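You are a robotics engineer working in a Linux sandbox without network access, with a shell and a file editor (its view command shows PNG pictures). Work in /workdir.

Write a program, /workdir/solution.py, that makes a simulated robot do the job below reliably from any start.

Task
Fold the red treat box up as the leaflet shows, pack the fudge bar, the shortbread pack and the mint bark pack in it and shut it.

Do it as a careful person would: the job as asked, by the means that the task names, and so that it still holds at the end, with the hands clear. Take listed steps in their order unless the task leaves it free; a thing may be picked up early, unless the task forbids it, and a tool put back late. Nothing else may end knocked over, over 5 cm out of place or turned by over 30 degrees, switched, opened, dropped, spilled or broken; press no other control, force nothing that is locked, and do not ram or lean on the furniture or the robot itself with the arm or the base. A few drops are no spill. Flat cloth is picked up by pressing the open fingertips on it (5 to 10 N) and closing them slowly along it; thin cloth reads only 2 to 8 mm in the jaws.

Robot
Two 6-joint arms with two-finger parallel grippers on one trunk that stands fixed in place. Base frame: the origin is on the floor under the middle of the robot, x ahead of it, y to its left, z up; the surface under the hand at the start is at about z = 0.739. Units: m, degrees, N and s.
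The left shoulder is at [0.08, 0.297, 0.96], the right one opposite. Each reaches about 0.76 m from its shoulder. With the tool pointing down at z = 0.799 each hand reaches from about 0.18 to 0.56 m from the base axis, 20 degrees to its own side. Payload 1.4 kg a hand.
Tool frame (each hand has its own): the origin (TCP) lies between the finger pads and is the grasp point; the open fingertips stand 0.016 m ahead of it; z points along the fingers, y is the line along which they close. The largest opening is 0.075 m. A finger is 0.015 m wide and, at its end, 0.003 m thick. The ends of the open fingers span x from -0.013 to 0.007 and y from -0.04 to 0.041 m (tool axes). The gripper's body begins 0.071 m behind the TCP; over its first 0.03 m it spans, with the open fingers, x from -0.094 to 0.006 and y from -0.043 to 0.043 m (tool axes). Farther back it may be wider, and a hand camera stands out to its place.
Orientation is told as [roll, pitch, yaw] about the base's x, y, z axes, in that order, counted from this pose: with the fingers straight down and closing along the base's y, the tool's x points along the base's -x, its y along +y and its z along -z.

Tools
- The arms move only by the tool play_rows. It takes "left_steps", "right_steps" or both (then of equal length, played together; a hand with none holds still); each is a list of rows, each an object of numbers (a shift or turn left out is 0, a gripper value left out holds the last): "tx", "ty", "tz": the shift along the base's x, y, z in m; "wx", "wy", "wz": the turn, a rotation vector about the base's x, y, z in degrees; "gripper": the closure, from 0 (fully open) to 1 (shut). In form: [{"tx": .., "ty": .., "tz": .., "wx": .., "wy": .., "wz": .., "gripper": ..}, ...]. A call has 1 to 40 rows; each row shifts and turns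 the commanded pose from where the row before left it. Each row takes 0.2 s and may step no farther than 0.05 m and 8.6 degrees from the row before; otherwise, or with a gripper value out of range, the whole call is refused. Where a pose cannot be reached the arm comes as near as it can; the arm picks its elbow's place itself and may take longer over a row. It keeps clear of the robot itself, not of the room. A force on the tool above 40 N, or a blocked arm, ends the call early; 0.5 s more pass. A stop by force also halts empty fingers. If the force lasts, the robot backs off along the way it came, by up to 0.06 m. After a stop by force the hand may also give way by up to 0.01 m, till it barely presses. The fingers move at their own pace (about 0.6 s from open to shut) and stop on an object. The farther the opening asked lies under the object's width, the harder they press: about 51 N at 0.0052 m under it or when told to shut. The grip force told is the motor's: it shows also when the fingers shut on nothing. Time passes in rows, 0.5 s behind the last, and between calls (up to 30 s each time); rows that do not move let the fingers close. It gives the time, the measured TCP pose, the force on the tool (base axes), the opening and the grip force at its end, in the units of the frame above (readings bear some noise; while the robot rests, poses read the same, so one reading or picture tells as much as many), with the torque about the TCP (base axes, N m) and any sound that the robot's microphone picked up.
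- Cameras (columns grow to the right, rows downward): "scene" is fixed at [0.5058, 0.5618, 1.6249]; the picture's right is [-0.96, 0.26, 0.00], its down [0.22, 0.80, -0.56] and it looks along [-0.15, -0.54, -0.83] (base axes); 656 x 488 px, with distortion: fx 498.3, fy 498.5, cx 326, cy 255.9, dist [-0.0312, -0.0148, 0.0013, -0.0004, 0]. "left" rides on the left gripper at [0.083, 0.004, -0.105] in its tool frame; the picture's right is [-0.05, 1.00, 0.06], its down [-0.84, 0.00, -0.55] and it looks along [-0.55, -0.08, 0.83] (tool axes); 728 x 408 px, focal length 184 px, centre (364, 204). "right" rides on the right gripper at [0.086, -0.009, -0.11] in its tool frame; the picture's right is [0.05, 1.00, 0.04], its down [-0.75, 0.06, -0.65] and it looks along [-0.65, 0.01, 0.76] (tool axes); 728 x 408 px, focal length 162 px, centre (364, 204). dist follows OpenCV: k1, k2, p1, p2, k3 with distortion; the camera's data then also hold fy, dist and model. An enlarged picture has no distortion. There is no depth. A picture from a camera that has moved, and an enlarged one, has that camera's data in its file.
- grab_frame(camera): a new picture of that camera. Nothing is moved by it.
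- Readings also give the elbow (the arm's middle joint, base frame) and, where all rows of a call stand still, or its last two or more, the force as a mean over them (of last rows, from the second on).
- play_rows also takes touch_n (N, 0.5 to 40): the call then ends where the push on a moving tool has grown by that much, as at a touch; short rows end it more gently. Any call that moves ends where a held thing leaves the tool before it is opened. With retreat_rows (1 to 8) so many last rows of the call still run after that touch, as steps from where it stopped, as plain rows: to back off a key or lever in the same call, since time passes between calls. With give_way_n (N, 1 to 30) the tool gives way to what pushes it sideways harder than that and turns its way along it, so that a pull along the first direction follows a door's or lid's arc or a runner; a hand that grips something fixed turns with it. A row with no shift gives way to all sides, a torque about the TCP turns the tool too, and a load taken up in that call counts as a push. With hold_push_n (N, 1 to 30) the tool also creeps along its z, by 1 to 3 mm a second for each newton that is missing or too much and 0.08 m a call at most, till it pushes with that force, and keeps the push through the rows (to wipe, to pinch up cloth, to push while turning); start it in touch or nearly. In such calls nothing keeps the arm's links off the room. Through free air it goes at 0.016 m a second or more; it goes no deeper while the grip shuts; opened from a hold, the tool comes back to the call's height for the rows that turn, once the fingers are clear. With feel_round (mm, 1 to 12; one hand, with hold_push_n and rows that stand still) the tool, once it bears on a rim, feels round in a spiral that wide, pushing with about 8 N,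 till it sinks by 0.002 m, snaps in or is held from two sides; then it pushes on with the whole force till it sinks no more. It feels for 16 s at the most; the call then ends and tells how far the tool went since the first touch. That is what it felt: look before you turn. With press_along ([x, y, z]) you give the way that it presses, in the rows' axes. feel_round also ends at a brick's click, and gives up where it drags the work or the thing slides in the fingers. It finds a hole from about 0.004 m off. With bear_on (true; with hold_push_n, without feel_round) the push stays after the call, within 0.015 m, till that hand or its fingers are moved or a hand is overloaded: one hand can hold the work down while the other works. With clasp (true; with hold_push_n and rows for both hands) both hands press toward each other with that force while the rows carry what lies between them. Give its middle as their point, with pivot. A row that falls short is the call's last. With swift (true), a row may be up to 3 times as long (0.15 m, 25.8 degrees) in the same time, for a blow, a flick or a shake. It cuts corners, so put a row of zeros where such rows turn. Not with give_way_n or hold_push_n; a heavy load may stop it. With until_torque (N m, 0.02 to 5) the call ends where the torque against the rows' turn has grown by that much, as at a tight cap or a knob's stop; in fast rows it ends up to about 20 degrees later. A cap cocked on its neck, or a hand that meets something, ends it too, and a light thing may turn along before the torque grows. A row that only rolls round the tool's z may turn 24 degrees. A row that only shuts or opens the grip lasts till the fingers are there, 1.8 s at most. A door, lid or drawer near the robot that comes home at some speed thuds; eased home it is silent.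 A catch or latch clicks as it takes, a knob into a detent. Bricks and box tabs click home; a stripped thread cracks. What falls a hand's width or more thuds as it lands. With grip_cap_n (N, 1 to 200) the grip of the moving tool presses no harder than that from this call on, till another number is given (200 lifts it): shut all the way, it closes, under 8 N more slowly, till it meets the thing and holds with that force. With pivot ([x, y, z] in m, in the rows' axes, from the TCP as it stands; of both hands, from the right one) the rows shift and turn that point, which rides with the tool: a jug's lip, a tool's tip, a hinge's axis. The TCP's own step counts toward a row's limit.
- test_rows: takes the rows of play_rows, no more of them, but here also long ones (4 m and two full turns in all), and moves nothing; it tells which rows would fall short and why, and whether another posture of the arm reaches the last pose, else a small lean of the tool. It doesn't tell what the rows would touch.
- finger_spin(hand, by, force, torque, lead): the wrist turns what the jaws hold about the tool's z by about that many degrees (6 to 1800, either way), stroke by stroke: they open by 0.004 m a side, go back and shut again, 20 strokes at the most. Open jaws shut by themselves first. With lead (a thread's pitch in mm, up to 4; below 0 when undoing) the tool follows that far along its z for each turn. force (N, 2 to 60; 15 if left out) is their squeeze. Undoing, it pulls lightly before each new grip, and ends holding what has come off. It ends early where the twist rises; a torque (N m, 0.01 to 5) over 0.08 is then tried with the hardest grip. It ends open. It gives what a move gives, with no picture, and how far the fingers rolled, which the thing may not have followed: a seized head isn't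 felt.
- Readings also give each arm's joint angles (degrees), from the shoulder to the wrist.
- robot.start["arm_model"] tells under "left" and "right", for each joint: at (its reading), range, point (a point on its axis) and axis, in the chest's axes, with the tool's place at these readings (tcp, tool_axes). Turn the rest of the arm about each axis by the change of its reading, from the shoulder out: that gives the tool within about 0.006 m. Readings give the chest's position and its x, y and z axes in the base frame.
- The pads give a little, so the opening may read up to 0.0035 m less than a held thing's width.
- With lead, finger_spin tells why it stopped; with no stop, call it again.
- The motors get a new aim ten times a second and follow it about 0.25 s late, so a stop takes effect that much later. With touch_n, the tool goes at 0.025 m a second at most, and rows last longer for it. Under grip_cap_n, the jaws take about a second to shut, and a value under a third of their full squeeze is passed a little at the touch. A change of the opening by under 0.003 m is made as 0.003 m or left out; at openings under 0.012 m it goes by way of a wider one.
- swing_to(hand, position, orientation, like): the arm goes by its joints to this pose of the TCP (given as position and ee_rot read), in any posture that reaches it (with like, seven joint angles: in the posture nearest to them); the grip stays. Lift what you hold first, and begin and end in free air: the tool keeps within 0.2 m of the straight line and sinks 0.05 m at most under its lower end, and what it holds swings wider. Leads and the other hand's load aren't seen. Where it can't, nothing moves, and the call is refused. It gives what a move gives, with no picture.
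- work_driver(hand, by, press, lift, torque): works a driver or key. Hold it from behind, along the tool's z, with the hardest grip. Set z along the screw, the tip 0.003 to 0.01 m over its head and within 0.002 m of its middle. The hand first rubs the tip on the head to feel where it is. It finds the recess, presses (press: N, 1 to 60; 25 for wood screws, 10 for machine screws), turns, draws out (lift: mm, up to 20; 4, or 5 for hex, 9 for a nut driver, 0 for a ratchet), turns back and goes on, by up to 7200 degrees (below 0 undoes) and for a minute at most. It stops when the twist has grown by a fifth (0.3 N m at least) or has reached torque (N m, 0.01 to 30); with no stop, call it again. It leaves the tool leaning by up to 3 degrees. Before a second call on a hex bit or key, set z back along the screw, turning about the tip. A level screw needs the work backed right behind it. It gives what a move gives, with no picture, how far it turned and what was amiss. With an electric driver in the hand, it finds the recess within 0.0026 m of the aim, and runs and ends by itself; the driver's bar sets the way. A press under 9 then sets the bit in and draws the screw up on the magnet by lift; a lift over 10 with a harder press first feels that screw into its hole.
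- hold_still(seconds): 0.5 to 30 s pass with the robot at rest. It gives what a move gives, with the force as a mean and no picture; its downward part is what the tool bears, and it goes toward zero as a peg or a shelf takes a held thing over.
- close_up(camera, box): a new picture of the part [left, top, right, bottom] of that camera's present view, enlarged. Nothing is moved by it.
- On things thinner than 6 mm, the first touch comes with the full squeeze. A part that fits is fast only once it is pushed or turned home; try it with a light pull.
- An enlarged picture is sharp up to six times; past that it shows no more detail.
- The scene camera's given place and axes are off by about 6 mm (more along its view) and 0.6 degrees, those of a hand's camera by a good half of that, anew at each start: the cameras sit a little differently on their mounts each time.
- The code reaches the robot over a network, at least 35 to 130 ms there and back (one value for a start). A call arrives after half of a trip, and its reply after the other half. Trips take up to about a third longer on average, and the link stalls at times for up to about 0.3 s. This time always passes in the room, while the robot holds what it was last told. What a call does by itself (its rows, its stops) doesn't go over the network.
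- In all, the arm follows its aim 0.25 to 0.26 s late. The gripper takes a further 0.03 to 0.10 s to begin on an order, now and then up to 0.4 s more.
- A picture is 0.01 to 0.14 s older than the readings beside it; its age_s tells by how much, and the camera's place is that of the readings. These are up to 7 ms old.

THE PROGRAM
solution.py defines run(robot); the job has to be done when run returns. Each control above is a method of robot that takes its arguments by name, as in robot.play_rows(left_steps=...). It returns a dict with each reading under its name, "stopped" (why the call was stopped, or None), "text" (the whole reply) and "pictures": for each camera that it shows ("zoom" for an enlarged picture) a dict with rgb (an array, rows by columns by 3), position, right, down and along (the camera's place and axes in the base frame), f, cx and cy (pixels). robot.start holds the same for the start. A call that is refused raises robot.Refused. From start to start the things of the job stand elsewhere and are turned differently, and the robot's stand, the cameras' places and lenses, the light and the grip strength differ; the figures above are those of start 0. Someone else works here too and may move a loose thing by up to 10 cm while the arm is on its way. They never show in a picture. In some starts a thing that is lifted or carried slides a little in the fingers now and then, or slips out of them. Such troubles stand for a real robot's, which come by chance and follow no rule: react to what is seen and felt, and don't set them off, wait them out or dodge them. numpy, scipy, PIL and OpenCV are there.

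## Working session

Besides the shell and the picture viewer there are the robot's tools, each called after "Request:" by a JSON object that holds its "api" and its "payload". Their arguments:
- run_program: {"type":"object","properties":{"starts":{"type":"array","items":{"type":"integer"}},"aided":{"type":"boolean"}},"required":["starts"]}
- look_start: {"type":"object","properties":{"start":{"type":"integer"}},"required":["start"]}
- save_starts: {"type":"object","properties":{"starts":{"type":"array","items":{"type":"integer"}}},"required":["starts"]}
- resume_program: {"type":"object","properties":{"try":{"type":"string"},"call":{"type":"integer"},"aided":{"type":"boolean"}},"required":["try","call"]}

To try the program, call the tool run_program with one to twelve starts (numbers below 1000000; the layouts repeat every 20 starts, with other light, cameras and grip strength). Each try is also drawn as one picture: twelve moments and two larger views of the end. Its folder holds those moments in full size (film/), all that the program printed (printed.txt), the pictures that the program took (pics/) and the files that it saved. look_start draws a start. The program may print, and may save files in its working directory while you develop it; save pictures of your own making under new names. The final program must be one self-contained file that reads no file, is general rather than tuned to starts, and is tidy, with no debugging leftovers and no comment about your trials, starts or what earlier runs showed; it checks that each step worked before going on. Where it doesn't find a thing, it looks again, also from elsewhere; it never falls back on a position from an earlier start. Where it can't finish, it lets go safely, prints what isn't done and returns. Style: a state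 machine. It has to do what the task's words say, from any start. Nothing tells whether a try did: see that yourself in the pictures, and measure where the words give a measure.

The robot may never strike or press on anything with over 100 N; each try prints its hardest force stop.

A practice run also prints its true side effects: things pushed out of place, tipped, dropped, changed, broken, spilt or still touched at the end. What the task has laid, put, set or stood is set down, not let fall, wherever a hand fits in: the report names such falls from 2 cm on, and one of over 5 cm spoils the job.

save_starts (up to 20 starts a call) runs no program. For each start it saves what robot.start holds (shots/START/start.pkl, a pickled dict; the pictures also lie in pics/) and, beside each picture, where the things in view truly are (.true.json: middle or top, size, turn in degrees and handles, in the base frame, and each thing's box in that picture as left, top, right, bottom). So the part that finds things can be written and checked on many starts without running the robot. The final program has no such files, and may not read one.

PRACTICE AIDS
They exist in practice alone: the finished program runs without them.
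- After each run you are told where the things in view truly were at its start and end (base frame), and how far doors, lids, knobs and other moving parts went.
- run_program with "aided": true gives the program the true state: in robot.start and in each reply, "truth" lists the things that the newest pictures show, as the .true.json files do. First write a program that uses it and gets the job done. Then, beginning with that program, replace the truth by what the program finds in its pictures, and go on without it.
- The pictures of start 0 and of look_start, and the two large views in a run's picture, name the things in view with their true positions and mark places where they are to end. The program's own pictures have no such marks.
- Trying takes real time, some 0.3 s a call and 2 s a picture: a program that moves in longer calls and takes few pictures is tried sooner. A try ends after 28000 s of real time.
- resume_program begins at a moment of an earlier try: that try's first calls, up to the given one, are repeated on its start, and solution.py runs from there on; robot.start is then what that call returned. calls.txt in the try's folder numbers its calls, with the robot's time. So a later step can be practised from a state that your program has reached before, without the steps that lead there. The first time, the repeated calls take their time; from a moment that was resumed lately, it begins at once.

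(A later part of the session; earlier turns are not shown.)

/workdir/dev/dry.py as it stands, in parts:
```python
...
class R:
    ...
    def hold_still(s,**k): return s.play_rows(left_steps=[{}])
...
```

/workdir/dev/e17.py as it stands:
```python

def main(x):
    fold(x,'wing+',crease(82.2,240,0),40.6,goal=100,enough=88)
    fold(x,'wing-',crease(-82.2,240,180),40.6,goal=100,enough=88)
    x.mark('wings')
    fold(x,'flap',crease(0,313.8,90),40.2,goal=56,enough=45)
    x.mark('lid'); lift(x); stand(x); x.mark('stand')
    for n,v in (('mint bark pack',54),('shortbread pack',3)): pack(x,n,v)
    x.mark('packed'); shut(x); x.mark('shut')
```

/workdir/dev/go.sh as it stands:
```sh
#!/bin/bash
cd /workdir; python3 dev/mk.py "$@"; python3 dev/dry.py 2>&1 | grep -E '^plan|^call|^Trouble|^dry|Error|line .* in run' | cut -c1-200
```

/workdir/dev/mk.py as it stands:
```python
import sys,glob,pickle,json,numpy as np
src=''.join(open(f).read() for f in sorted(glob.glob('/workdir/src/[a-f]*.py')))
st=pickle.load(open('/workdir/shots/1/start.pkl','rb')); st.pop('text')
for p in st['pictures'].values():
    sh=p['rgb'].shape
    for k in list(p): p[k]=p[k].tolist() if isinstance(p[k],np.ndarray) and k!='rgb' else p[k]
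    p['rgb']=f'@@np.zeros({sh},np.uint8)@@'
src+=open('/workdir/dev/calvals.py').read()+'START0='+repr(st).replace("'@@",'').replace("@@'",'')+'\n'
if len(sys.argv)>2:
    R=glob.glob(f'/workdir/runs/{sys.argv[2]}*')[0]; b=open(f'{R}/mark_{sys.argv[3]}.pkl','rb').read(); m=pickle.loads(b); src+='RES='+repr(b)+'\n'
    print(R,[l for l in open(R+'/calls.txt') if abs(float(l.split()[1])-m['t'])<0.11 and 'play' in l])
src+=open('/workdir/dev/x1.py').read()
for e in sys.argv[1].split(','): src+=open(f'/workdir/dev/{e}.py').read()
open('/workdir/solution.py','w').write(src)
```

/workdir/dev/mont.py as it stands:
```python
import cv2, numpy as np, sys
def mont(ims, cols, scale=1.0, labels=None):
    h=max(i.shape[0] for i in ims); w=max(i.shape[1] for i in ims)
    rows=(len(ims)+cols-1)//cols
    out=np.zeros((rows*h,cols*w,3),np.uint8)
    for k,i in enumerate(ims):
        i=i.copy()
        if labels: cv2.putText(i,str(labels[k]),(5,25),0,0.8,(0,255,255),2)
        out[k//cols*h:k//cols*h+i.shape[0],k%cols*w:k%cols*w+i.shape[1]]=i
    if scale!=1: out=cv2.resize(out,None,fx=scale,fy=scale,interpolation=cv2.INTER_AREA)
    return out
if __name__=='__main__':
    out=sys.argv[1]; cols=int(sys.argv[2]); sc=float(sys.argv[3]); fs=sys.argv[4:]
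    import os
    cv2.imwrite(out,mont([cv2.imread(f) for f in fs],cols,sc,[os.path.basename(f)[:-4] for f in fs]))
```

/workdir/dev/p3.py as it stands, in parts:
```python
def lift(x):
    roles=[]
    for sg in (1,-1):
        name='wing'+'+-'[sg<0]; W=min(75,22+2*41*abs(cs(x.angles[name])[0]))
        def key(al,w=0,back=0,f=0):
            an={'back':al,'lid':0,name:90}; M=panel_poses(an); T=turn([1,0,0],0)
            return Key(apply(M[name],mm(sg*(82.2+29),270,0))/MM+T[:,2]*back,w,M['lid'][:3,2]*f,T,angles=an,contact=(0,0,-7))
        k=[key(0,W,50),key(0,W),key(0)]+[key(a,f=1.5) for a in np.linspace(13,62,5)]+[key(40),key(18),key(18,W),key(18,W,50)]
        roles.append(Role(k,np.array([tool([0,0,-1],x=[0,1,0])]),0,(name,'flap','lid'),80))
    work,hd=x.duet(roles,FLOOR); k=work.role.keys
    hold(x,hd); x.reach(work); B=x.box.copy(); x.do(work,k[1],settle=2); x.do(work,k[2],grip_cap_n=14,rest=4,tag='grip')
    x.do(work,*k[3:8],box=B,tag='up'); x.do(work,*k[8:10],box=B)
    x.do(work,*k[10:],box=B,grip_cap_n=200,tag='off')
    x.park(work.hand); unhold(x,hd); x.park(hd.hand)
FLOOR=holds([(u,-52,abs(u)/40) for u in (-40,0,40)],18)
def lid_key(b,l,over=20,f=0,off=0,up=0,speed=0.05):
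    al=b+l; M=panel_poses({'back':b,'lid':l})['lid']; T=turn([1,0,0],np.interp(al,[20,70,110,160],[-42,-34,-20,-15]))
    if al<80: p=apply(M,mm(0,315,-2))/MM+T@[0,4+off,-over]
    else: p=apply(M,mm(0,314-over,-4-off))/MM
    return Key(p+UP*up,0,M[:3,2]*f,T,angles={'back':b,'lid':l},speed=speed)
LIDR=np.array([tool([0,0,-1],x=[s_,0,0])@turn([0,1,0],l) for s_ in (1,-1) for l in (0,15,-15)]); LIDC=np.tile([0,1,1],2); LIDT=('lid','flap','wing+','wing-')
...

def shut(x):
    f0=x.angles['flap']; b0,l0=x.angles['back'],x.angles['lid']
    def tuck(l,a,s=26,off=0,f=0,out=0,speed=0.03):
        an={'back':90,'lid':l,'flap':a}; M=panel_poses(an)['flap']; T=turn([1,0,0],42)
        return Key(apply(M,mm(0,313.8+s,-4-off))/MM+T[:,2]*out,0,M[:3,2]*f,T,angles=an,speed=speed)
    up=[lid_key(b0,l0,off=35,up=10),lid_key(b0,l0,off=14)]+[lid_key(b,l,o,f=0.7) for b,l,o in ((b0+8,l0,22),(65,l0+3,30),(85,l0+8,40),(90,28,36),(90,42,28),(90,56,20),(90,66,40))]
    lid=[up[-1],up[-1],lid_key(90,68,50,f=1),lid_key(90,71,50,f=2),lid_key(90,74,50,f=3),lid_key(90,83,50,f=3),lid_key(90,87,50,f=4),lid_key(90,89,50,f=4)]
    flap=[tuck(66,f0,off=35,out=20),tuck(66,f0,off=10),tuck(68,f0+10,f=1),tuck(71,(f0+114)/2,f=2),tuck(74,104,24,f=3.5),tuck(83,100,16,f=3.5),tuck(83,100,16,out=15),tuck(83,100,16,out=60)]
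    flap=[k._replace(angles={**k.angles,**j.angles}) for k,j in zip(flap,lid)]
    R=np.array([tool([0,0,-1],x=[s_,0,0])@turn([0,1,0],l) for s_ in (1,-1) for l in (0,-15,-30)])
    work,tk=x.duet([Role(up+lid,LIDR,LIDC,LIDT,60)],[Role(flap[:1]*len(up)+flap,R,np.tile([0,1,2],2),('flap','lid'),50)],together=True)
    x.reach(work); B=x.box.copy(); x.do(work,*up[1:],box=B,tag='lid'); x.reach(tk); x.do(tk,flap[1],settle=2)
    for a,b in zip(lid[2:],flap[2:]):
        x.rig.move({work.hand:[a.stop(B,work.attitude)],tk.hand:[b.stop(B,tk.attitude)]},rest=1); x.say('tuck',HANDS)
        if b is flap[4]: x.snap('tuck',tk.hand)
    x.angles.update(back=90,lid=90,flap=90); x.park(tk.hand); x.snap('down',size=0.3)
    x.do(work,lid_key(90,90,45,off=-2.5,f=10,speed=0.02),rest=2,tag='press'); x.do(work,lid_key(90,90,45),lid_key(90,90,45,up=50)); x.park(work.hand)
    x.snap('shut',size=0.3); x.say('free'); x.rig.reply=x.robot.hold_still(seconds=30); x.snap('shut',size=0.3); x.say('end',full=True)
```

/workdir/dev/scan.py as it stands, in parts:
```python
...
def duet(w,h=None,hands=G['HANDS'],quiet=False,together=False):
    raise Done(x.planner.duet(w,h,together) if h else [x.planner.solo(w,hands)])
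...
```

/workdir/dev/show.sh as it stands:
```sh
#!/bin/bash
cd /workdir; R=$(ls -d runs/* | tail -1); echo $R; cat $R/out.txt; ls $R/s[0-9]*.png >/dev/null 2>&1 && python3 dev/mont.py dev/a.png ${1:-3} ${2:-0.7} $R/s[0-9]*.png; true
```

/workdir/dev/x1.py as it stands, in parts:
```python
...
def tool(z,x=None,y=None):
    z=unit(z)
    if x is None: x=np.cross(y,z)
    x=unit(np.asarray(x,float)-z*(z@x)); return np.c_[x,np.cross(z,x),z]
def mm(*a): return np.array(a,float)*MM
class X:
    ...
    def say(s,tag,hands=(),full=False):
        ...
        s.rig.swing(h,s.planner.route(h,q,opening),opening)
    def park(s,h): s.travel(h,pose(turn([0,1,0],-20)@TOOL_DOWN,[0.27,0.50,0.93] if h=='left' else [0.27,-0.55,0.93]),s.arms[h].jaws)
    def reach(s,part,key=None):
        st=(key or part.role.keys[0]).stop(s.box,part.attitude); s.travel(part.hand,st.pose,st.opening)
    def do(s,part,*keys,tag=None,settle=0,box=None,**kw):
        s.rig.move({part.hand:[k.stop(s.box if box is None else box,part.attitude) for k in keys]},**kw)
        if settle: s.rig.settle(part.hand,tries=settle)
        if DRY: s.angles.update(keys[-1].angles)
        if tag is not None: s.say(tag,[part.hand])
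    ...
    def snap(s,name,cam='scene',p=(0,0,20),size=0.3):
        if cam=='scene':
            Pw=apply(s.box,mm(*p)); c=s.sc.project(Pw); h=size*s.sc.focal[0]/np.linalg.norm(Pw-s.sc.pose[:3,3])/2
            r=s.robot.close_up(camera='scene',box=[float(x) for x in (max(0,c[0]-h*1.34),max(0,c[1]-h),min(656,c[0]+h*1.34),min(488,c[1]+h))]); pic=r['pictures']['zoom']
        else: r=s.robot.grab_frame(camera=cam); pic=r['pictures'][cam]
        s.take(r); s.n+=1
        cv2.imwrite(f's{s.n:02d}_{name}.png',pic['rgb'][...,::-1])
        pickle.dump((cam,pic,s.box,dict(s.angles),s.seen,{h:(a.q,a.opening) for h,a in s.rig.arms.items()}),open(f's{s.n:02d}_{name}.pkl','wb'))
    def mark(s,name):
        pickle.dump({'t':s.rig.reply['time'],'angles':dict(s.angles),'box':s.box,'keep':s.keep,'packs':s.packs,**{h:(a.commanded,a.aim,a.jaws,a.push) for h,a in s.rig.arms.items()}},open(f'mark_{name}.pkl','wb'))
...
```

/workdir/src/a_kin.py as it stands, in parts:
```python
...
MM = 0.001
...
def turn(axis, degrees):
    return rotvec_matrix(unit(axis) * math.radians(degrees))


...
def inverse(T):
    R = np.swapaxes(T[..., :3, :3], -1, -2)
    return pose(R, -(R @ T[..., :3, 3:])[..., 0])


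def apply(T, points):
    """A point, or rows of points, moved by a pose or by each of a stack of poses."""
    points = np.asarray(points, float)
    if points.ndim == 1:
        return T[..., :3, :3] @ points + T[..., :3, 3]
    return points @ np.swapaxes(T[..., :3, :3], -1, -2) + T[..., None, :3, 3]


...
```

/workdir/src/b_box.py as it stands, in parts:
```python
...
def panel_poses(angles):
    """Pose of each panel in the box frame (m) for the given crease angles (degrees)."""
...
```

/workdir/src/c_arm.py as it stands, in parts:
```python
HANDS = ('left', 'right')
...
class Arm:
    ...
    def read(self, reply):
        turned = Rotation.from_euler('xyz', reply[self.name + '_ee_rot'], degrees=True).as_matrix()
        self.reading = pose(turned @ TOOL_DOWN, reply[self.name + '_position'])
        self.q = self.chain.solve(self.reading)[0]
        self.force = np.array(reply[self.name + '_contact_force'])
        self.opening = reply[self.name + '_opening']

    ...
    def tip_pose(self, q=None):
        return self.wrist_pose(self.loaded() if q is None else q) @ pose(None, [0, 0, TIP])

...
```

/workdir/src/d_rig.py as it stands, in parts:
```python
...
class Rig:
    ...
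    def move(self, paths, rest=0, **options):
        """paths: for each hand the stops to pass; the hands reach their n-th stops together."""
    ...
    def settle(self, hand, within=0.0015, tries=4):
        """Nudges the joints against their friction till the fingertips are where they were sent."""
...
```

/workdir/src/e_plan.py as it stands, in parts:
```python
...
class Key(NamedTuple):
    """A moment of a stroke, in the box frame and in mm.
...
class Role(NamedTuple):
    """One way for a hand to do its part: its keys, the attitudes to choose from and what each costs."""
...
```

View /workdir/dev/a.png

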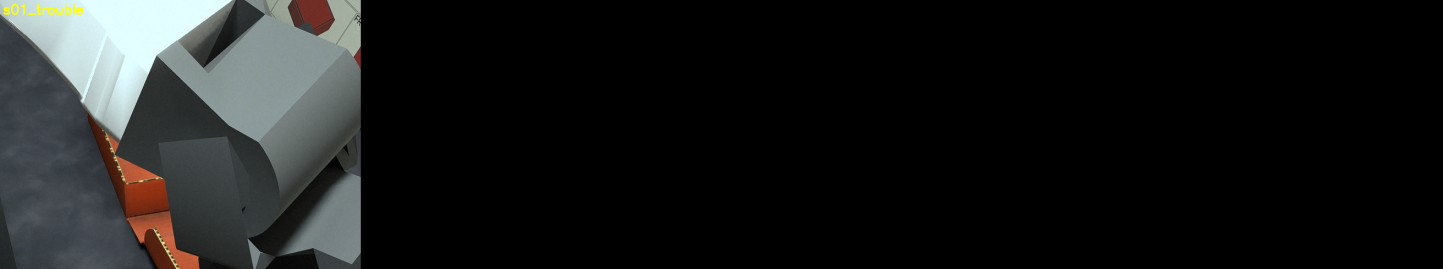

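```bash
cd /workdir && sed -i "s/\[0.27,-0.55,0.93\]/[0.39,-0.45,0.95]/" dev/x1.py && sed -i "s/    x.park(work.hand); unhold(x,hd); x.park(hd.hand)$/    x.angles['back']=16; x.park(work.hand); unhold(x,hd); x.park(hd.hand)/" dev/p3.py && sed -i "/fold(x/d; s/x.mark('lid'); //; /x.mark('wings')/d" dev/e17.py && dev/go.sh p1,p2,p3,e17 068 lid
```

```text
/workdir/runs/068_start1 ['363 797.3 s play_rows\n']
dry ok
plan 0.6s right at(82 252 133) z(0 0 -100) x(0 100 0) -0.0; left at(0 -52 2) z(0 0 -100) x(97 -26 0) -0.0;
plan 0.6s right at(0 310 65) z(0 0 -100) x(100 0 0) -0.0; left at(-40 -52 2) z(-13 22 -97) x(95 -24 -18) -9.6;
plan 0.1s right at(0 54 85) z(-34 -5 -94) x(93 15 -34) -2.9;
plan 0.1s left at(0 3 85) z(0 0 -100) x(-17 -98 0) -1.4;
plan 0.2s right at(0 -32 55) z(0 0 -100) x(100 0 0) -0.0; left at(0 -124 99) z(-26 0 -97) x(97 0 -26) -1.0;
```

Request:
{"api": "resume_program", "payload": {"try": "068_start1", "call": 363, "aided": true}}

```text
start 1: the program ran to its end; ended at 1020 s after 86 calls; force stops 0; side effects: none; picture: runs/069_start1/film.png
truly, at the start (base frame, m): red treat box middle [0.365, 0.037, 0.74], turned -179.0 degrees; fudge bar middle [0.206, 0.441, 0.749], turned -117.0 degrees; red treat box inside top [0.365, 0.035, 0.742], turned -179.0 degrees; shortbread pack middle [0.525, 0.138, 0.748], turned -92.0 degrees; mint bark pack middle [0.586, -0.322, 0.748], turned 9.0 degrees; red treat box wall top middle [0.363, 0.181, 0.74], turned to -0.0 degrees (shut 90.0, open 0.0); red treat box front wall middle [0.363, 0.153, 0.74], turned to -0.0 degrees (shut 90.0, open 0.0); red treat box inner wall middle [0.362, 0.208, 0.74], turned to 0.0 degrees (shut 90.0, open 0.0); red treat box right front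 ear middle [0.252, 0.153, 0.74], turned to -0.0 degrees (shut 90.0, open 0.0); red treat box left front ear middle [0.474, 0.156, 0.74], turned to -0.0 degrees (shut 90.0, open 0.0); red treat box right back ear middle [0.255, -0.081, 0.74], turned to 0.0 degrees (shut 90.0, open 0.0); red treat box right side middle [0.253, 0.035, 0.74], turned to 0.0 degrees (shut 90.0, open 0.0); red treat box back wall middle [0.366, -0.08, 0.74], turned to -0.0 degrees (shut 90.0, open 0.0); red treat box left side middle [0.476, 0.038, 0.74], turned to 0.0 degrees (shut 90.0, open 0.0); red treat box right lid wing middle [0.267, -0.195, 0.74], turned to 0.0 degrees (shut 90.0, open 0.0); red treat box lid middle [0.368, -0.191, 0.74], turned to 0.0 degrees (shut 90.0, open 0.0)
truly, at the end (base frame, m): red treat box middle [0.376, -0.006, 0.74], turned -178.0 degrees; fudge bar middle [0.206, 0.441, 0.749], turned -117.0 degrees; shortbread pack middle [0.374, -0.004, 0.751], turned 2.0 degrees; mint bark pack middle [0.373, -0.061, 0.751], turned 2.0 degrees; spray bottle middle [0.709, -0.453, 0.874], turned -158.0 degrees; red treat box lid middle [0.38, -0.103, 0.861], turned to 55.8 degrees (shut 90.0, open 0.0); red treat box lid flap middle [0.378, -0.071, 0.963], turned to 1.3 degrees (shut 90.0, open 0.0); red treat box right lid wing middle [0.297, -0.087, 0.859], turned to 89.9 degrees (shut 90.0, open 0.0); red treat box left lid wing middle [0.46, -0.081, 0.859], turned to 93.1 degrees (shut 90.0, open 0.0); red treat box back wall middle [0.38, -0.113, 0.759], turned to 51.3 degrees (shut 90.0, open 0.0); red treat box right back ear middle [0.32, -0.098, 0.765], turned to 87.5 degrees (shut 90.0, open 0.0)
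truly, parts that move: red treat box wall top turns from 90 (shut) to 0 (open) degrees: -0 at the start, -0 to 88 on the way, 86.9 at the end; red treat box front wall turns from 90 (shut) to 0 (open) degrees: -0 at the start, -0 to 89.4 on the way, 89.4 at the end; red treat box inner wall turns from 90 (shut) to 0 (open) degrees: 0 at the start, 0 to 92.3 on the way, 92.3 at the end; red treat box right front ear turns from 90 (shut) to 0 (open) degrees: -0 at the start, -0 to 89.6 on the way, 89.6 at the end; red treat box left front ear turns from 90 (shut) to 0 (open) degrees: -0 at the start, -0 to -0 on the way, -0 at the end; red treat box right back ear turns from 90 (shut) to 0 (open) degrees: 0 at the start, 0 to 90 on the way, 87.5 at the end; red treat box right side turns from 90 (shut) to 0 (open) degrees: 0 at the start, 0 to 89.2 on the way, 89.2 at the end; red treat box back wall turns from 90 (shut) to 0 (open) degrees: -0 at the start, -0.1 to 90.5 on the way, 51.3 at the end
```

```bash
cd /workdir && dev/show.sh 4 0.55 | cut -c1-190 | grep -v '^plan'
```

```text
runs/069_start1
hold L(6 -52 1) e(6 0 -1) F(-1 3 21) box(378 -16 180) top=88 front=89 inner=91 front ear+=90? front ear-=90? back ear+=87 side+=89 side-=89 wing+=92 back ear-=81 wing-=94 flap=58?
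grip R(81 270 21) e(-1 0 -1) F(4 1 1) o2.4/18N box(378 -16 180) wing+=90
up R(84 148 158) e(1 -1 -7) F(5 5 -7) o2.6/16N box(378 -16 -180) back=61 lid=2 back ear-=87
off R(81 251 124) e(-1 -1 -1) F(0 -1 -4) o24.6/0N box(378 -16 -180) back=16 lid=-1 back ear-=81
hold L(-34 -51 1) e(6 1 -1) F(-2 2 23) box(378 -16 -180)
stand R(1 22 185) e(1 -1 -1) F(8 5 -2) box(378 -16 -180) back=90 lid=27 back ear-=90
top box(378 -16 -180)
back R(-1 310 66) e(-1 1 0) F(6 -5 1) box(378 -16 -180) back=37 lid=8 back ear-=84
rest box(378 -16 180)
grip R(-209 306 2) e(-1 0 -1) F(3 0 1) o38.7/8N box(378 -16 -180)
lift R(-206 305 78) e(2 -1 -7) F(2 1 -4) o38.7/8N box(378 -16 -180)
above R(2 54 15) e(2 0 -1) F(1 2 -4) o38.7/8N box(378 -16 180)
down R(3 55 6) e(3 1 1) F(0 1 4) o38.7/8N box(378 -16 180)
packed box(378 -16 180)
mint bark pack (5 56 11) (-180)
grip L(-163 -155 4) e(-3 0 1) F(-1 0 0) o40.3/6N box(378 -16 180)
lift L(-159 -157 74) e(1 -3 -11) F(0 0 -3) o40.3/6N box(378 -16 180)
above L(-3 4 18) e(-2 1 2) F(7 -6 -1) o40.3/6N box(378 -16 180)
down L(1 2 6) e(2 -1 1) F(-1 0 3) o40.3/6N box(378 -16 180)
packed box(378 -16 180)
shortbread pack (1 0 11) (-180)
lid R(0 -7 110) e(-1 1 3) F(1 1 4) box(378 5 -179) back ear+=90 back=90 lid=58
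tuck L(0 -83 89) e(3 -8 -9) F(6 -6 1) R(-1 -5 100) e(1 2 1) F(-7 -5 3) box(376 -1 -178) back=84 lid=70 flap=78
tuck L(0 -79 76) e(3 -6 -7) F(-1 -4 3) R(1 -10 94) e(3 1 1) F(-1 2 5) box(377 -3 -178) lid=72 flap=89
tuck L(0 -70 66) e(3 -3 -7) F(-2 -4 2) R(1 -11 90) e(3 2 4) F(-1 2 7) box(377 -3 -178) lid=74 flap=104
tuck L(-1 -74 46) e(3 -3 -8) F(-1 0 -1) R(1 -17 77) e(3 1 9) F(0 1 9) box(376 -4 -178) back=86 lid=80 flap=102
tuck L(-2 -80 50) e(4 -6 -16) F(-5 5 -10) R(0 -16 77) e(3 -5 18) F(-1 1 12) box(375 4 -178) flap=96
tuck L(-6 -115 95) e(1 -1 -4) F(1 1 -4) R(0 -21 52) e(3 2 -3) F(-2 0 6) box(376 -7 -178) lid=92 flap=-8
press R(1 -23 51) e(1 14 1) F(5 8 13) box(376 -7 -178) back=88 flap=-18
free box(376 -6 -178) back ear+=88 back=51 lid=56 back ear-=86 flap=1
end box(376 -6 -178) top=87? front=89? inner=92? front ear+=90? front ear-=90? back ear+=88 side+=89? back=51 side-=89? wing+=90 lid=56 back ear-=86 wing-=93 flap=1
```

View /workdir/dev/a.png

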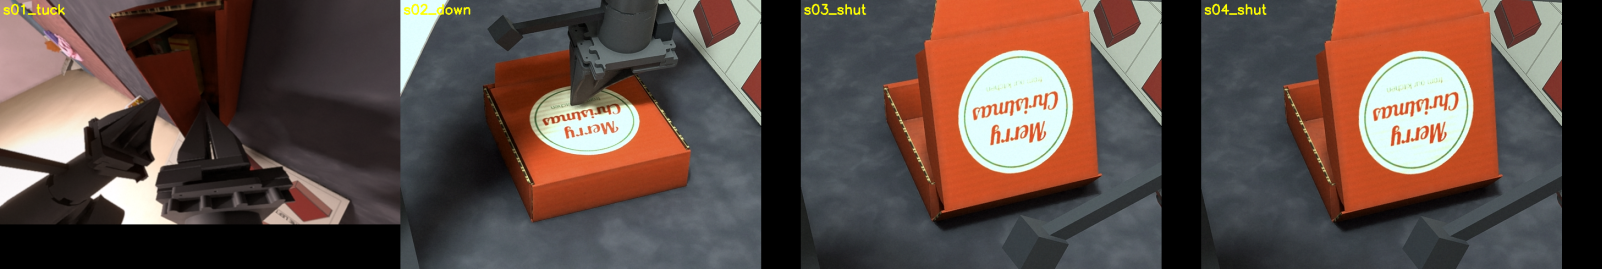

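```bash
cd /workdir
python3 - <<'EOF'
s=open('dev/p3.py').read()
s=s[:s.index('def shut(')]+'''def shut(x):
    f0=x.angles['flap']; b0,l0=x.angles['back'],x.angles['lid']; T=turn([1,0,0],62)
    def tuck(l,a,s=22,off=0,f=0,out=0,speed=0.03):
        an={'back':88,'lid':l+2,'flap':a}; M=panel_poses(an)['flap']
        return Key(apply(M,mm(0,313.8+s,-4-off))/MM+T[:,2]*out,0,M[:3,2]*f,T,angles=an,speed=speed)
    up=[lid_key(b0,l0,off=35,up=10),lid_key(b0,l0,off=14)]+[lid_key(b,l,o,f=0.7) for b,l,o in ((b0+8,l0,22),(65,l0+3,26),(85,l0+8,30),(90,28,30),(90,42,27),(90,56,24),(90,66,26))]
    lid=[up[-1],up[-1],lid_key(90,67,26,f=1),lid_key(90,69,26,f=1),lid_key(90,71,26,f=1.5),lid_key(90,76,26,f=2),lid_key(90,82,26,f=2.5),lid_key(90,86,26,f=3),lid_key(90,89,26,f=4)]
    flap=[tuck(66,f0,off=20,out=40),tuck(66,f0,off=8),tuck(67,f0+10,f=1),tuck(69,(f0+118)/2,f=2.5),tuck(71,108,f=4),tuck(76,108,21,f=4),tuck(81,104,17,f=4),tuck(81,104,17,out=18),tuck(81,104,17,out=60)]
    flap=[k._replace(angles={**k.angles,**j.angles}) for k,j in zip(flap,lid)]
    stop=[Key((0,-135,60),turned=T),Key((0,-98,34),turned=T)]
    R=np.array([tool([0,0,-1],x=[s_,0,0])@turn([0,1,0],l) for s_ in (1,-1) for l in (0,-15,-30)])
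    work,tk=x.duet([Role(up+lid,LIDR,LIDC,LIDT,60)],[Role(stop[:1]+stop[1:]*(len(up)-1)+flap,R,np.tile([0,1,2],2),('flap','lid'),50)],together=True)
    x.reach(tk); x.do(tk,stop[1],settle=1)
    x.reach(work); B=x.box.copy(); x.do(work,*up[1:],box=B,tag='lid'); B=x.box.copy(); x.do(tk,stop[0],*flap[:2],settle=2)
    for a,b in zip(lid[2:],flap[2:]):
        x.rig.move({work.hand:[a.stop(B,work.attitude)],tk.hand:[b.stop(B,tk.attitude)]},rest=1); x.say('tuck',HANDS)
    x.angles.update(back=90,lid=90,flap=90); x.park(tk.hand); x.snap('down',size=0.3)
    x.do(work,lid_key(90,90,26,off=-2.5,f=10,speed=0.02),rest=2,tag='press'); x.do(work,lid_key(90,90,26),lid_key(90,90,26,up=50)); x.park(work.hand)
    x.say('free'); x.rig.reply=x.robot.hold_still(seconds=30); x.snap('shut',size=0.3); x.say('end',full=True)
'''
open('dev/p3.py','w').write(s)
EOF
cat > dev/e19.py <<'EOF'

def main(x):
    shut(x); x.mark('shut')
EOF
dev/go.sh p1,p2,p3,e19 069 packed
```

```text
/workdir/runs/069_start1 ['424 947.1 s play_rows\n']
plan why left (0 274 121) [0 3 6 6] [-273. 2. 1000. 1000.]
plan why left 0 0
plan why right 3 3
  File "/workdir/solution.py", line 808, in run
Trouble: the hands cannot both reach their places
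```

```bash
cd /workdir && python3 - <<'EOF'
s=open('dev/p3.py').read()
i=s.index('def shut(')
s=s[:i]+s[i:].replace("(90,66,26)","(90,66,42)").replace(",26,f=",",45,f=").replace("90,90,26","90,90,45")
open('dev/p3.py','w').write(s)
EOF
dev/go.sh p1,p2,p3,e19 069 packed
```

```text
/workdir/runs/069_start1 ['424 947.1 s play_rows\n']
dry ok
plan 0.2s right at(0 -37 55) z(0 0 -100) x(100 0 0) -0.0; left at(0 -133 87) z(0 0 -100) x(100 0 0) -0.0;
```

Request:
{"api": "resume_program", "payload": {"try": "069_start1", "call": 424, "aided": true}}

```text
start 1: the program ran to its end; ended at 1025 s after 25 calls; force stops 0; side effects: none; picture: runs/070_start1/film.png
truly, at the start (base frame, m): red treat box middle [0.365, 0.037, 0.74], turned -179.0 degrees; fudge bar middle [0.206, 0.441, 0.749], turned -117.0 degrees; red treat box inside top [0.365, 0.035, 0.742], turned -179.0 degrees; shortbread pack middle [0.525, 0.138, 0.748], turned -92.0 degrees; mint bark pack middle [0.586, -0.322, 0.748], turned 9.0 degrees; red treat box wall top middle [0.363, 0.181, 0.74], turned to -0.0 degrees (shut 90.0, open 0.0); red treat box front wall middle [0.363, 0.153, 0.74], turned to -0.0 degrees (shut 90.0, open 0.0); red treat box inner wall middle [0.362, 0.208, 0.74], turned to 0.0 degrees (shut 90.0, open 0.0); red treat box right front ear middle [0.252, 0.153, 0.74], turned to -0.0 degrees (shut 90.0, open 0.0); red treat box left front ear middle [0.474, 0.156, 0.74], turned to -0.0 degrees (shut 90.0, open 0.0); red treat box right back ear middle [0.255, -0.081, 0.74], turned to 0.0 degrees (shut 90.0, open 0.0); red treat box right side middle [0.253, 0.035, 0.74], turned to 0.0 degrees (shut 90.0, open 0.0); red treat box back wall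 middle [0.366, -0.08, 0.74], turned to -0.0 degrees (shut 90.0, open 0.0); red treat box left side middle [0.476, 0.038, 0.74], turned to 0.0 degrees (shut 90.0, open 0.0); red treat box right lid wing middle [0.267, -0.195, 0.74], turned to 0.0 degrees (shut 90.0, open 0.0); red treat box lid middle [0.368, -0.191, 0.74], turned to 0.0 degrees (shut 90.0, open 0.0)
truly, at the end (base frame, m): red treat box middle [0.378, -0.018, 0.74], turned -180.0 degrees; fudge bar middle [0.206, 0.441, 0.749], turned -117.0 degrees; shortbread pack middle [0.377, -0.017, 0.751], turned 1.0 degrees; mint bark pack middle [0.374, -0.073, 0.751], turned 1.0 degrees; spray bottle middle [0.709, -0.453, 0.874], turned -158.0 degrees; red treat box lid middle [0.379, -0.118, 0.862], turned to 53.3 degrees (shut 90.0, open 0.0); red treat box lid flap middle [0.379, -0.083, 0.961], turned to 25.9 degrees (shut 90.0, open 0.0); red treat box left lid wing middle [0.46, -0.098, 0.861], turned to 93.7 degrees (shut 90.0, open 0.0); red treat box right lid wing middle [0.297, -0.1, 0.861], turned to 89.9 degrees (shut 90.0, open 0.0); red treat box back wall middle [0.379, -0.125, 0.759], turned to 51.3 degrees (shut 90.0, open 0.0); red treat box left back ear middle [0.438, -0.107, 0.765], turned to 86.4 degrees (shut 90.0, open 0.0); red treat box right back ear middle [0.319, -0.108, 0.765], turned to 87.5 degrees (shut 90.0, open 0.0)
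truly, parts that move: red treat box wall top turns from 90 (shut) to 0 (open) degrees: -0 at the start, -0 to 87.9 on the way, 86.9 at the end; red treat box front wall turns from 90 (shut) to 0 (open) degrees: -0 at the start, -0 to 89.4 on the way, 89.4 at the end; red treat box inner wall turns from 90 (shut) to 0 (open) degrees: 0 at the start, 0 to 92.3 on the way, 92.3 at the end; red treat box right front ear turns from 90 (shut) to 0 (open) degrees: -0 at the start, -0 to 89.6 on the way, 89.6 at the end; red treat box left front ear turns from 90 (shut) to 0 (open) degrees: -0 at the start, -0 to 89.6 on the way, 89.6 at the end; red treat box right back ear turns from 90 (shut) to 0 (open) degrees: 0 at the start, 0 to 87.5 on the way, 87.5 at the end; red treat box right side turns from 90 (shut) to 0 (open) degrees: 0 at the start, 0 to 89.1 on the way, 89.1 at the end; red treat box back wall turns from 90 (shut) to 0 (open) degrees: -0 at the start, -0 to 90.5 on the way, 51.3 at the end
```

```bash
cd /workdir && dev/show.sh 4 0.55 | cut -c1-190 | grep -v '^plan'
```

```text
runs/070_start1
lid R(2 -24 108) e(3 -2 2) F(0 0 4) box(378 -11 -180) top=87 front=89 inner=92 front ear+=90? front ear-=90 back ear+=88? side+=89 back=90 side-=89 wing+=90 lid=63 back ear-=84? wing-=94 fla
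tuck L(1 -86 103) e(1 -1 -1) F(-1 -2 3) R(2 -25 102) e(2 0 -1) F(8 7 0) box(378 -11 -180) back=88 lid=67 flap=65
tuck L(1 -81 91) e(1 0 -2) F(-2 -3 4) R(2 -24 97) e(2 3 -2) F(9 7 1) box(378 -11 -180) back=85 lid=73 flap=76
tuck L(2 -78 83) e(1 1 -1) F(0 -5 2) R(3 -27 93) e(2 6 -2) F(6 6 2) box(378 -15 -180) lid=75 flap=83
tuck L(1 -81 71) e(1 3 1) F(0 -1 3) R(3 -32 80) e(3 6 -4) F(-1 1 4) box(378 -18 -180) lid=80 flap=79
tuck L(1 -81 71) e(1 6 12) F(5 -2 6) R(3 -32 79) e(3 9 8) F(-3 2 12) box(378 -18 -180)
tuck L(2 -101 69) e(2 2 2) F(1 2 -4) R(2 -38 58) e(2 4 -4) F(-2 -1 5) box(378 -18 -180) back=90 lid=86 flap=39
tuck L(1 -139 85) e(1 1 -2) F(1 1 -4) R(2 -39 56) e(2 4 1) F(0 1 9) box(378 -18 -180) flap=31
press R(0 -37 53) e(0 0 3) F(-5 -4 12) box(378 -18 -180) lid=88 flap=4
free box(378 -18 -180) back=51 lid=53 back ear-=86 flap=26
end box(378 -18 -180) top=87? front=89? inner=92? front ear+=90? front ear-=90? back ear+=88 side+=89? back=51 side-=89? wing+=90 lid=53 back ear-=86 wing-=94 flap=26
```

View /workdir/dev/a.png

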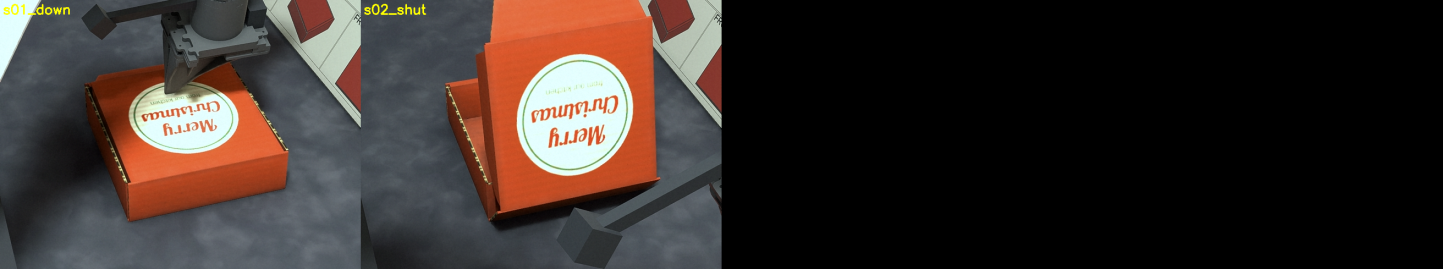

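```bash
cd /workdir
python3 - <<'EOF'
s=open('dev/p3.py').read()
s=s[:s.index('def shut(')]+'''def shut(x):
    f0=x.angles['flap']; b0,l0=x.angles['back'],x.angles['lid']; T=turn([1,0,0],62); RHO=85
    def both(l,a,s=25,off=0,out=0,more=0,sink=0):
        an={'back':86,'lid':l+4,'flap':a}; M=panel_poses(an); N=2.6*max(a-f0,0)/s
        p=apply(M['flap'],mm(0,313.8+s,-4-off))/MM; F=M['flap'][:3,:3]@[0,-0.45*N,N]*(out<=0)
        n=max(0,90-np.cross(p-(0,95,49),F)[0])/RHO+more
        return lid_key(90,l+sink,173-RHO)._replace(force=M['lid'][:3,:3]@[0,0.3*n*(out<=0),n],speed=0.03),Key(p+[0,-out,max(out,0)*0.4],0,F,T,angles=an,speed=0.03)
    up=[lid_key(b0,l0,off=35,up=10),lid_key(b0,l0,off=14)]+[lid_key(b,l,o,f=0.7) for b,l,o in ((b0+8,l0,22),(65,l0+3,26),(85,l0+8,30),(90,28,30),(90,42,27),(90,56,24),(90,62,50),(90,66,173-RHO))]
    tuck=[both(66,f0,off=20,out=40),both(66,f0,off=8),both(67,f0+10),both(68,(f0+115)/2),both(70,105),both(76,105,23,more=1,sink=3)]; free=[both(80,100,18,out=15,more=3,sink=5),both(80,100,18,out=60,more=4,sink=9)]
    stop=[Key((0,-135,60),turned=T),Key((0,-98,34),turned=T)]
    R=np.array([tool([0,0,-1],x=[s_,0,0])@turn([0,1,0],l) for s_ in (1,-1) for l in (0,-15,-30)])
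    lid,flap=map(list,zip(*tuck,*free))
    work,tk=x.duet([Role(up+lid,LIDR,LIDC,LIDT,60)],[Role(stop[:1]+stop[1:]*(len(up)-1)+flap,R,np.tile([0,1,2],2),('flap','lid'),50)],together=True)
    x.reach(tk); x.do(tk,stop[1],settle=1)
    x.reach(work); B=x.box.copy(); x.do(work,*up[1:],box=B,tag='lid'); B=x.box.copy(); x.do(tk,stop[0],*flap[:2],settle=2)
    def go(a,b):
        x.rig.move({work.hand:[a.stop(B,work.attitude)],tk.hand:[b.stop(B,tk.attitude)]},rest=2); p=apply(inverse(B),x.arms[work.hand].tip_pose()[:3,3])/MM
        th=math.degrees(math.atan2(94-p[1],p[2]-51.5)); x.say('th%.1f'%th,HANDS); return th
    for k in tuck[2:]: th=go(*k)
    for i in range(1,6):
        if th>80: break
        th=go(*both(77,105,23,out=-4*i,more=1.5,sink=3))
    for k in free: go(*k)
    x.angles.update(back=90,lid=90,flap=90); x.park(tk.hand); x.snap('down',size=0.3)
    x.do(work,lid_key(90,90,173-RHO,off=-2.5,f=14,speed=0.02),rest=2,tag='press'); x.do(work,lid_key(90,90,173-RHO),lid_key(90,90,173-RHO,up=50)); x.park(work.hand)
    x.say('free'); x.rig.reply=x.robot.hold_still(seconds=30); x.snap('shut',size=0.3); x.say('end',full=True)
'''
open('dev/p3.py','w').write(s)
EOF
dev/go.sh p1,p2,p3,e19 069 packed
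```

```text
/workdir/runs/069_start1 ['424 947.1 s play_rows\n']
dry ok
plan 0.1s right at(0 6 55) z(0 0 -100) x(100 0 0) -0.0; left at(0 -139 85) z(0 0 -100) x(100 0 0) -0.0;
```

Request:
{"api": "resume_program", "payload": {"try": "069_start1", "call": 424, "aided": true}}

```text
start 1: the program ran to its end; ended at 1035 s after 31 calls; force stops 0; side effects: none; picture: runs/071_start1/film.png
truly, at the start (base frame, m): red treat box middle [0.365, 0.037, 0.74], turned -179.0 degrees; fudge bar middle [0.206, 0.441, 0.749], turned -117.0 degrees; red treat box inside top [0.365, 0.035, 0.742], turned -179.0 degrees; shortbread pack middle [0.525, 0.138, 0.748], turned -92.0 degrees; mint bark pack middle [0.586, -0.322, 0.748], turned 9.0 degrees; red treat box wall top middle [0.363, 0.181, 0.74], turned to -0.0 degrees (shut 90.0, open 0.0); red treat box front wall middle [0.363, 0.153, 0.74], turned to -0.0 degrees (shut 90.0, open 0.0); red treat box inner wall middle [0.362, 0.208, 0.74], turned to 0.0 degrees (shut 90.0, open 0.0); red treat box right front ear middle [0.252, 0.153, 0.74], turned to -0.0 degrees (shut 90.0, open 0.0); red treat box left front ear middle [0.474, 0.156, 0.74], turned to -0.0 degrees (shut 90.0, open 0.0); red treat box right back ear middle [0.255, -0.081, 0.74], turned to 0.0 degrees (shut 90.0, open 0.0); red treat box right side middle [0.253, 0.035, 0.74], turned to 0.0 degrees (shut 90.0, open 0.0); red treat box back wall middle [0.366, -0.08, 0.74], turned to -0.0 degrees (shut 90.0, open 0.0); red treat box left side middle [0.476, 0.038, 0.74], turned to 0.0 degrees (shut 90.0, open 0.0); red treat box right lid wing middle [0.267, -0.195, 0.74], turned to 0.0 degrees (shut 90.0, open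 0.0); red treat box lid middle [0.368, -0.191, 0.74], turned to 0.0 degrees (shut 90.0, open 0.0)
truly, at the end (base frame, m): red treat box middle [0.379, -0.014, 0.74], turned -180.0 degrees; fudge bar middle [0.206, 0.441, 0.749], turned -117.0 degrees; red treat box inside top [0.379, -0.016, 0.742], turned -180.0 degrees; shortbread pack middle [0.378, -0.013, 0.751], turned 0.0 degrees; mint bark pack middle [0.374, -0.07, 0.751], turned 0.0 degrees; spray bottle middle [0.709, -0.453, 0.874], turned -158.0 degrees; red treat box lid middle [0.379, -0.115, 0.862], turned to 53.3 degrees (shut 90.0, open 0.0); red treat box lid flap middle [0.379, -0.081, 0.961], turned to 26.3 degrees (shut 90.0, open 0.0); red treat box left lid wing middle [0.46, -0.096, 0.861], turned to 93.2 degrees (shut 90.0, open 0.0); red treat box right lid wing middle [0.297, -0.096, 0.861], turned to 89.9 degrees (shut 90.0, open 0.0); red treat box back wall middle [0.379, -0.121, 0.759], turned to 51.0 degrees (shut 90.0, open 0.0); red treat box left back ear middle [0.438, -0.104, 0.765], turned to 86.4 degrees (shut 90.0, open 0.0); red treat box right back ear middle [0.319, -0.104, 0.765], turned to 87.5 degrees (shut 90.0, open 0.0)
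truly, parts that move: red treat box wall top turns from 90 (shut) to 0 (open) degrees: -0 at the start, -0 to 86.9 on the way, 86.8 at the end; red treat box front wall turns from 90 (shut) to 0 (open) degrees: -0 at the start, -0 to 89.4 on the way, 89.4 at the end; red treat box inner wall turns from 90 (shut) to 0 (open) degrees: 0 at the start, 0 to 92.3 on the way, 92.3 at the end; red treat box right front ear turns from 90 (shut) to 0 (open) degrees: -0 at the start, -0 to 89.6 on the way, 89.6 at the end; red treat box left front ear turns from 90 (shut) to 0 (open) degrees: -0 at the start, -0 to 89.6 on the way, 89.6 at the end; red treat box right back ear turns from 90 (shut) to 0 (open) degrees: 0 at the start, 0 to 90.3 on the way, 87.5 at the end; red treat box right side turns from 90 (shut) to 0 (open) degrees: 0 at the start, 0 to 89.1 on the way, 89.1 at the end; red treat box back wall turns from 90 (shut) to 0 (open) degrees: -0 at the start, -0 to 90.5 on the way, 51 at the end
```

```bash
cd /workdir && dev/show.sh 4 0.55 | cut -c1-190 | grep -v '^plan'
```

```text
runs/071_start1
lid R(2 18 88) e(2 -3 0) F(-7 -5 0) box(378 -10 180) top=87 front=89 inner=92 front ear+=90 front ear-=90 back ear+=90 side+=89? back=90 side-=89? wing+=90 lid=63 back ear-=84? wing-=94 flap
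th66.9 L(1 -86 103) e(1 -1 1) F(-1 -3 4) R(3 16 85) e(3 1 -1) F(8 6 0) box(378 -11 -180) lid=65 flap=68
th67.7 L(1 -80 94) e(1 0 1) F(1 -4 4) R(4 15 84) e(3 1 -1) F(7 7 3) box(378 -11 -180) flap=85
th75.1 L(1 -74 89) e(1 2 5) F(1 -6 4) R(3 9 74) e(3 -2 -8) F(5 7 4) box(378 -12 -180) back=86 lid=79 flap=76
th78.9 L(1 -76 80) e(1 4 12) F(-1 -5 3) R(3 7 68) e(3 1 -1) F(-3 3 12) box(378 -13 -180) lid=82 flap=73
th79.0 L(1 -75 80) e(1 1 15) F(2 -11 7) R(3 7 68) e(3 2 0) F(0 6 12) box(378 -13 180)
th79.0 L(1 -75 80) e(1 -3 15) F(1 -13 6) R(3 7 68) e(3 2 0) F(-2 6 13) box(378 -13 180)
th79.0 L(1 -75 80) e(1 -7 15) F(0 -14 6) R(4 7 68) e(3 2 0) F(-1 6 14) box(378 -14 -180)
th78.9 L(1 -74 80) e(0 -9 15) F(2 -16 7) R(3 7 68) e(3 3 0) F(-1 6 13) box(379 -14 180)
th86.9 L(6 -50 77) e(6 10 12) F(3 -2 4) R(3 1 56) e(3 -4 -12) F(-1 2 6) box(378 -14 -180) back=90 lid=86 flap=41
th87.5 L(2 -98 72) e(2 0 5) F(2 1 -3) R(1 1 55) e(1 -2 -5) F(0 0 4) box(378 -14 -180) flap=38
th87.8 L(2 -143 85) e(2 0 0) F(1 2 -5) R(1 1 55) e(1 -1 0) F(0 0 8) box(378 -14 -180) flap=37
press R(0 2 52) e(0 -4 1) F(1 -2 18) box(378 -14 -180) lid=89 flap=5
free box(379 -14 -180) back ear+=88 back=51 lid=53 back ear-=86 flap=26
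end box(379 -14 -180) top=87? front=89? inner=92? front ear+=90? front ear-=90? back ear+=88 side+=89? back=51 side-=89? wing+=90 lid=53 back ear-=86 wing-=93 flap=26
```

View /workdir/dev/a.png

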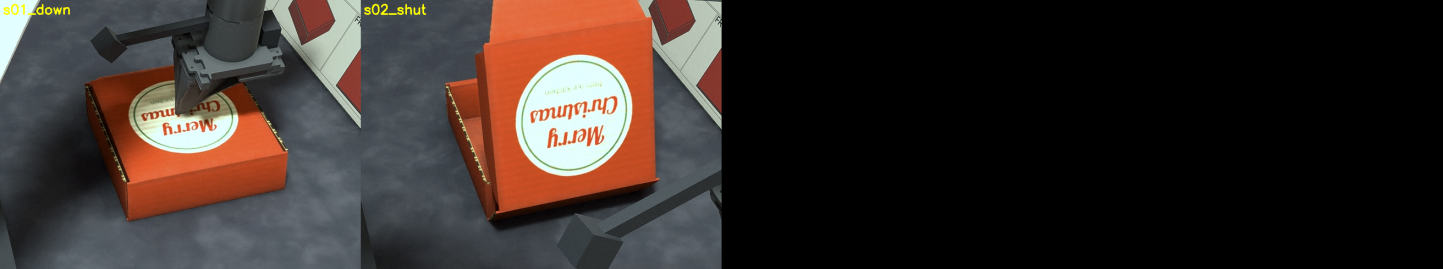

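```bash
cd /workdir
python3 - <<'EOF'
s=open('dev/p3.py').read()
s=s[:s.index('def shut(')]+'''def shut(x):
    f0=x.angles['flap']; b0,l0=x.angles['back'],x.angles['lid']; OV=88; N=0.065*(100-f0)
    def horn(v,z=55,f=0,lean=12,speed=0.03): return Key((0,v,z),0,(0,f,0),turn([1,0,0],lean),angles={'back':88,'lid':72},speed=speed)
    def lid(l,f,fwd=0,**k): j=lid_key(90,l,OV,f=f,speed=0.02,**k); return j._replace(force=j.force+[0,-fwd,0])
    up=[lid_key(b0,l0,off=35,up=10),lid_key(b0,l0,off=14)]+[lid_key(b,l,o,f=0.7) for b,l,o in ((b0+8,l0,22),(65,l0+3,26),(85,l0+8,30),(90,28,30),(90,42,27),(90,56,24),(90,64,50),(90,71,OV))]
    stop=[horn(-135,60,lean=45),horn(-98,34,lean=45)]
    sweep=[horn(-135,58,lean=20,speed=0.06),horn(-125,lean=4,speed=0.06),horn(-100,f=N*0.5,lean=4),horn(-79,f=N)]
    R=np.array([tool([0,0,-1],x=[s_,0,0])@turn([0,1,0],l) for s_ in (1,-1) for l in (0,-15)])
    work,tk=x.duet([Role(up+[lid(71,1)]*4+[lid(90,8)],LIDR,LIDC,LIDT,60)],[Role(stop[:1]+stop[1:]*(len(up)-1)+sweep+sweep[-1:],R,np.tile([0,1],2),('flap','lid'),80)],together=True)
    x.reach(tk); x.do(tk,stop[1],settle=1)
    x.reach(work); B=x.box.copy(); x.do(work,*up[1:],box=B,settle=2,tag='lid'); B=x.box.copy(); x.do(tk,stop[0],*sweep[:2],settle=2)
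    def go(a,b):
        x.rig.move({work.hand:[a.stop(B,work.attitude)],tk.hand:[b.stop(B,tk.attitude)]},rest=2); x.say('go',HANDS)
    go(lid(71,1,0.5),sweep[2]); go(lid(71,1.5,1.2),sweep[3]); x.rig.settle(tk.hand,tries=3); x.say('settled',HANDS); x.snap('tuck',tk.hand)
    for l,f in ((75,2.5),(80,3.5),(86,4.5)): x.do(work,lid(l,f,1.2),box=B,rest=2); x.say('down',HANDS)
    go(lid(89,5),horn(-95,60)); x.do(tk,horn(-110,100),box=B)
    x.angles.update(back=90,lid=90,flap=90); x.park(tk.hand); x.snap('down',size=0.3)
    x.do(work,lid(90,14,3,off=-2.5),rest=2,tag='press'); x.do(work,lid(90,0),lid(90,0,up=50)); x.park(work.hand)
    x.say('free'); x.rig.reply=x.robot.hold_still(seconds=30); x.snap('shut',size=0.3); x.say('end',full=True)
'''
open('dev/p3.py','w').write(s)
EOF
dev/go.sh p1,p2,p3,e19 069 packed
```

```text
/workdir/runs/069_start1 ['424 947.1 s play_rows\n']
dry ok
plan 0.3s right at(0 6 53) z(-26 0 -97) x(97 0 -26) -1.0; left at(0 -79 55) z(0 0 -100) x(100 0 0) -0.0;
```

Request:
{"api": "resume_program", "payload": {"try": "069_start1", "call": 424, "aided": true}}

```text
start 1: the program ran to its end; ended at 1037 s after 34 calls; force stops 0; side effects: none; picture: runs/072_start1/film.png
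truly, at the start (base frame, m): red treat box middle [0.365, 0.037, 0.74], turned -179.0 degrees; fudge bar middle [0.206, 0.441, 0.749], turned -117.0 degrees; red treat box inside top [0.365, 0.035, 0.742], turned -179.0 degrees; shortbread pack middle [0.525, 0.138, 0.748], turned -92.0 degrees; mint bark pack middle [0.586, -0.322, 0.748], turned 9.0 degrees; red treat box wall top middle [0.363, 0.181, 0.74], turned to -0.0 degrees (shut 90.0, open 0.0); red treat box front wall middle [0.363, 0.153, 0.74], turned to -0.0 degrees (shut 90.0, open 0.0); red treat box inner wall middle [0.362, 0.208, 0.74], turned to 0.0 degrees (shut 90.0, open 0.0); red treat box right front ear middle [0.252, 0.153, 0.74], turned to -0.0 degrees (shut 90.0, open 0.0); red treat box left front ear middle [0.474, 0.156, 0.74], turned to -0.0 degrees (shut 90.0, open 0.0); red treat box right back ear middle [0.255, -0.081, 0.74], turned to 0.0 degrees (shut 90.0, open 0.0); red treat box right side middle [0.253, 0.035, 0.74], turned to 0.0 degrees (shut 90.0, open 0.0); red treat box back wall middle [0.366, -0.08, 0.74], turned to -0.0 degrees (shut 90.0, open 0.0); red treat box left side middle [0.476, 0.038, 0.74], turned to 0.0 degrees (shut 90.0, open 0.0); red treat box right lid wing middle [0.267, -0.195, 0.74], turned to 0.0 degrees (shut 90.0, open 0.0); red treat box lid middle [0.368, -0.191, 0.74], turned to 0.0 degrees (shut 90.0, open 0.0)
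truly, at the end (base frame, m): red treat box middle [0.379, -0.01, 0.74], turned 180.0 degrees; fudge bar middle [0.206, 0.441, 0.749], turned -117.0 degrees; red treat box inside top [0.379, -0.012, 0.742], turned 180.0 degrees; spray bottle middle [0.709, -0.453, 0.874], turned -158.0 degrees; red treat box back wall middle [0.378, -0.103, 0.765], turned to 87.6 degrees (shut 90.0, open 0.0); red treat box right back ear middle [0.319, -0.098, 0.765], turned to 89.5 degrees (shut 90.0, open 0.0)
truly, parts that move: red treat box wall top turns from 90 (shut) to 0 (open) degrees: -0 at the start, -0 to 86.9 on the way, 86.8 at the end; red treat box front wall turns from 90 (shut) to 0 (open) degrees: -0 at the start, -0 to 89.5 on the way, 89.4 at the end; red treat box inner wall turns from 90 (shut) to 0 (open) degrees: 0 at the start, 0 to 92.3 on the way, 92.3 at the end; red treat box right front ear turns from 90 (shut) to 0 (open) degrees: -0 at the start, -0 to 89.6 on the way, 89.6 at the end; red treat box left front ear turns from 90 (shut) to 0 (open) degrees: -0 at the start, -0 to 89.6 on the way, 89.6 at the end; red treat box right back ear turns from 90 (shut) to 0 (open) degrees: 0 at the start, 0 to 90 on the way, 89.5 at the end; red treat box right side turns from 90 (shut) to 0 (open) degrees: 0 at the start, 0 to 89.6 on the way, 89.6 at the end; red treat box back wall turns from 90 (shut) to 0 (open) degrees: -0 at the start, -0 to 90.5 on the way, 87.6 at the end
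```

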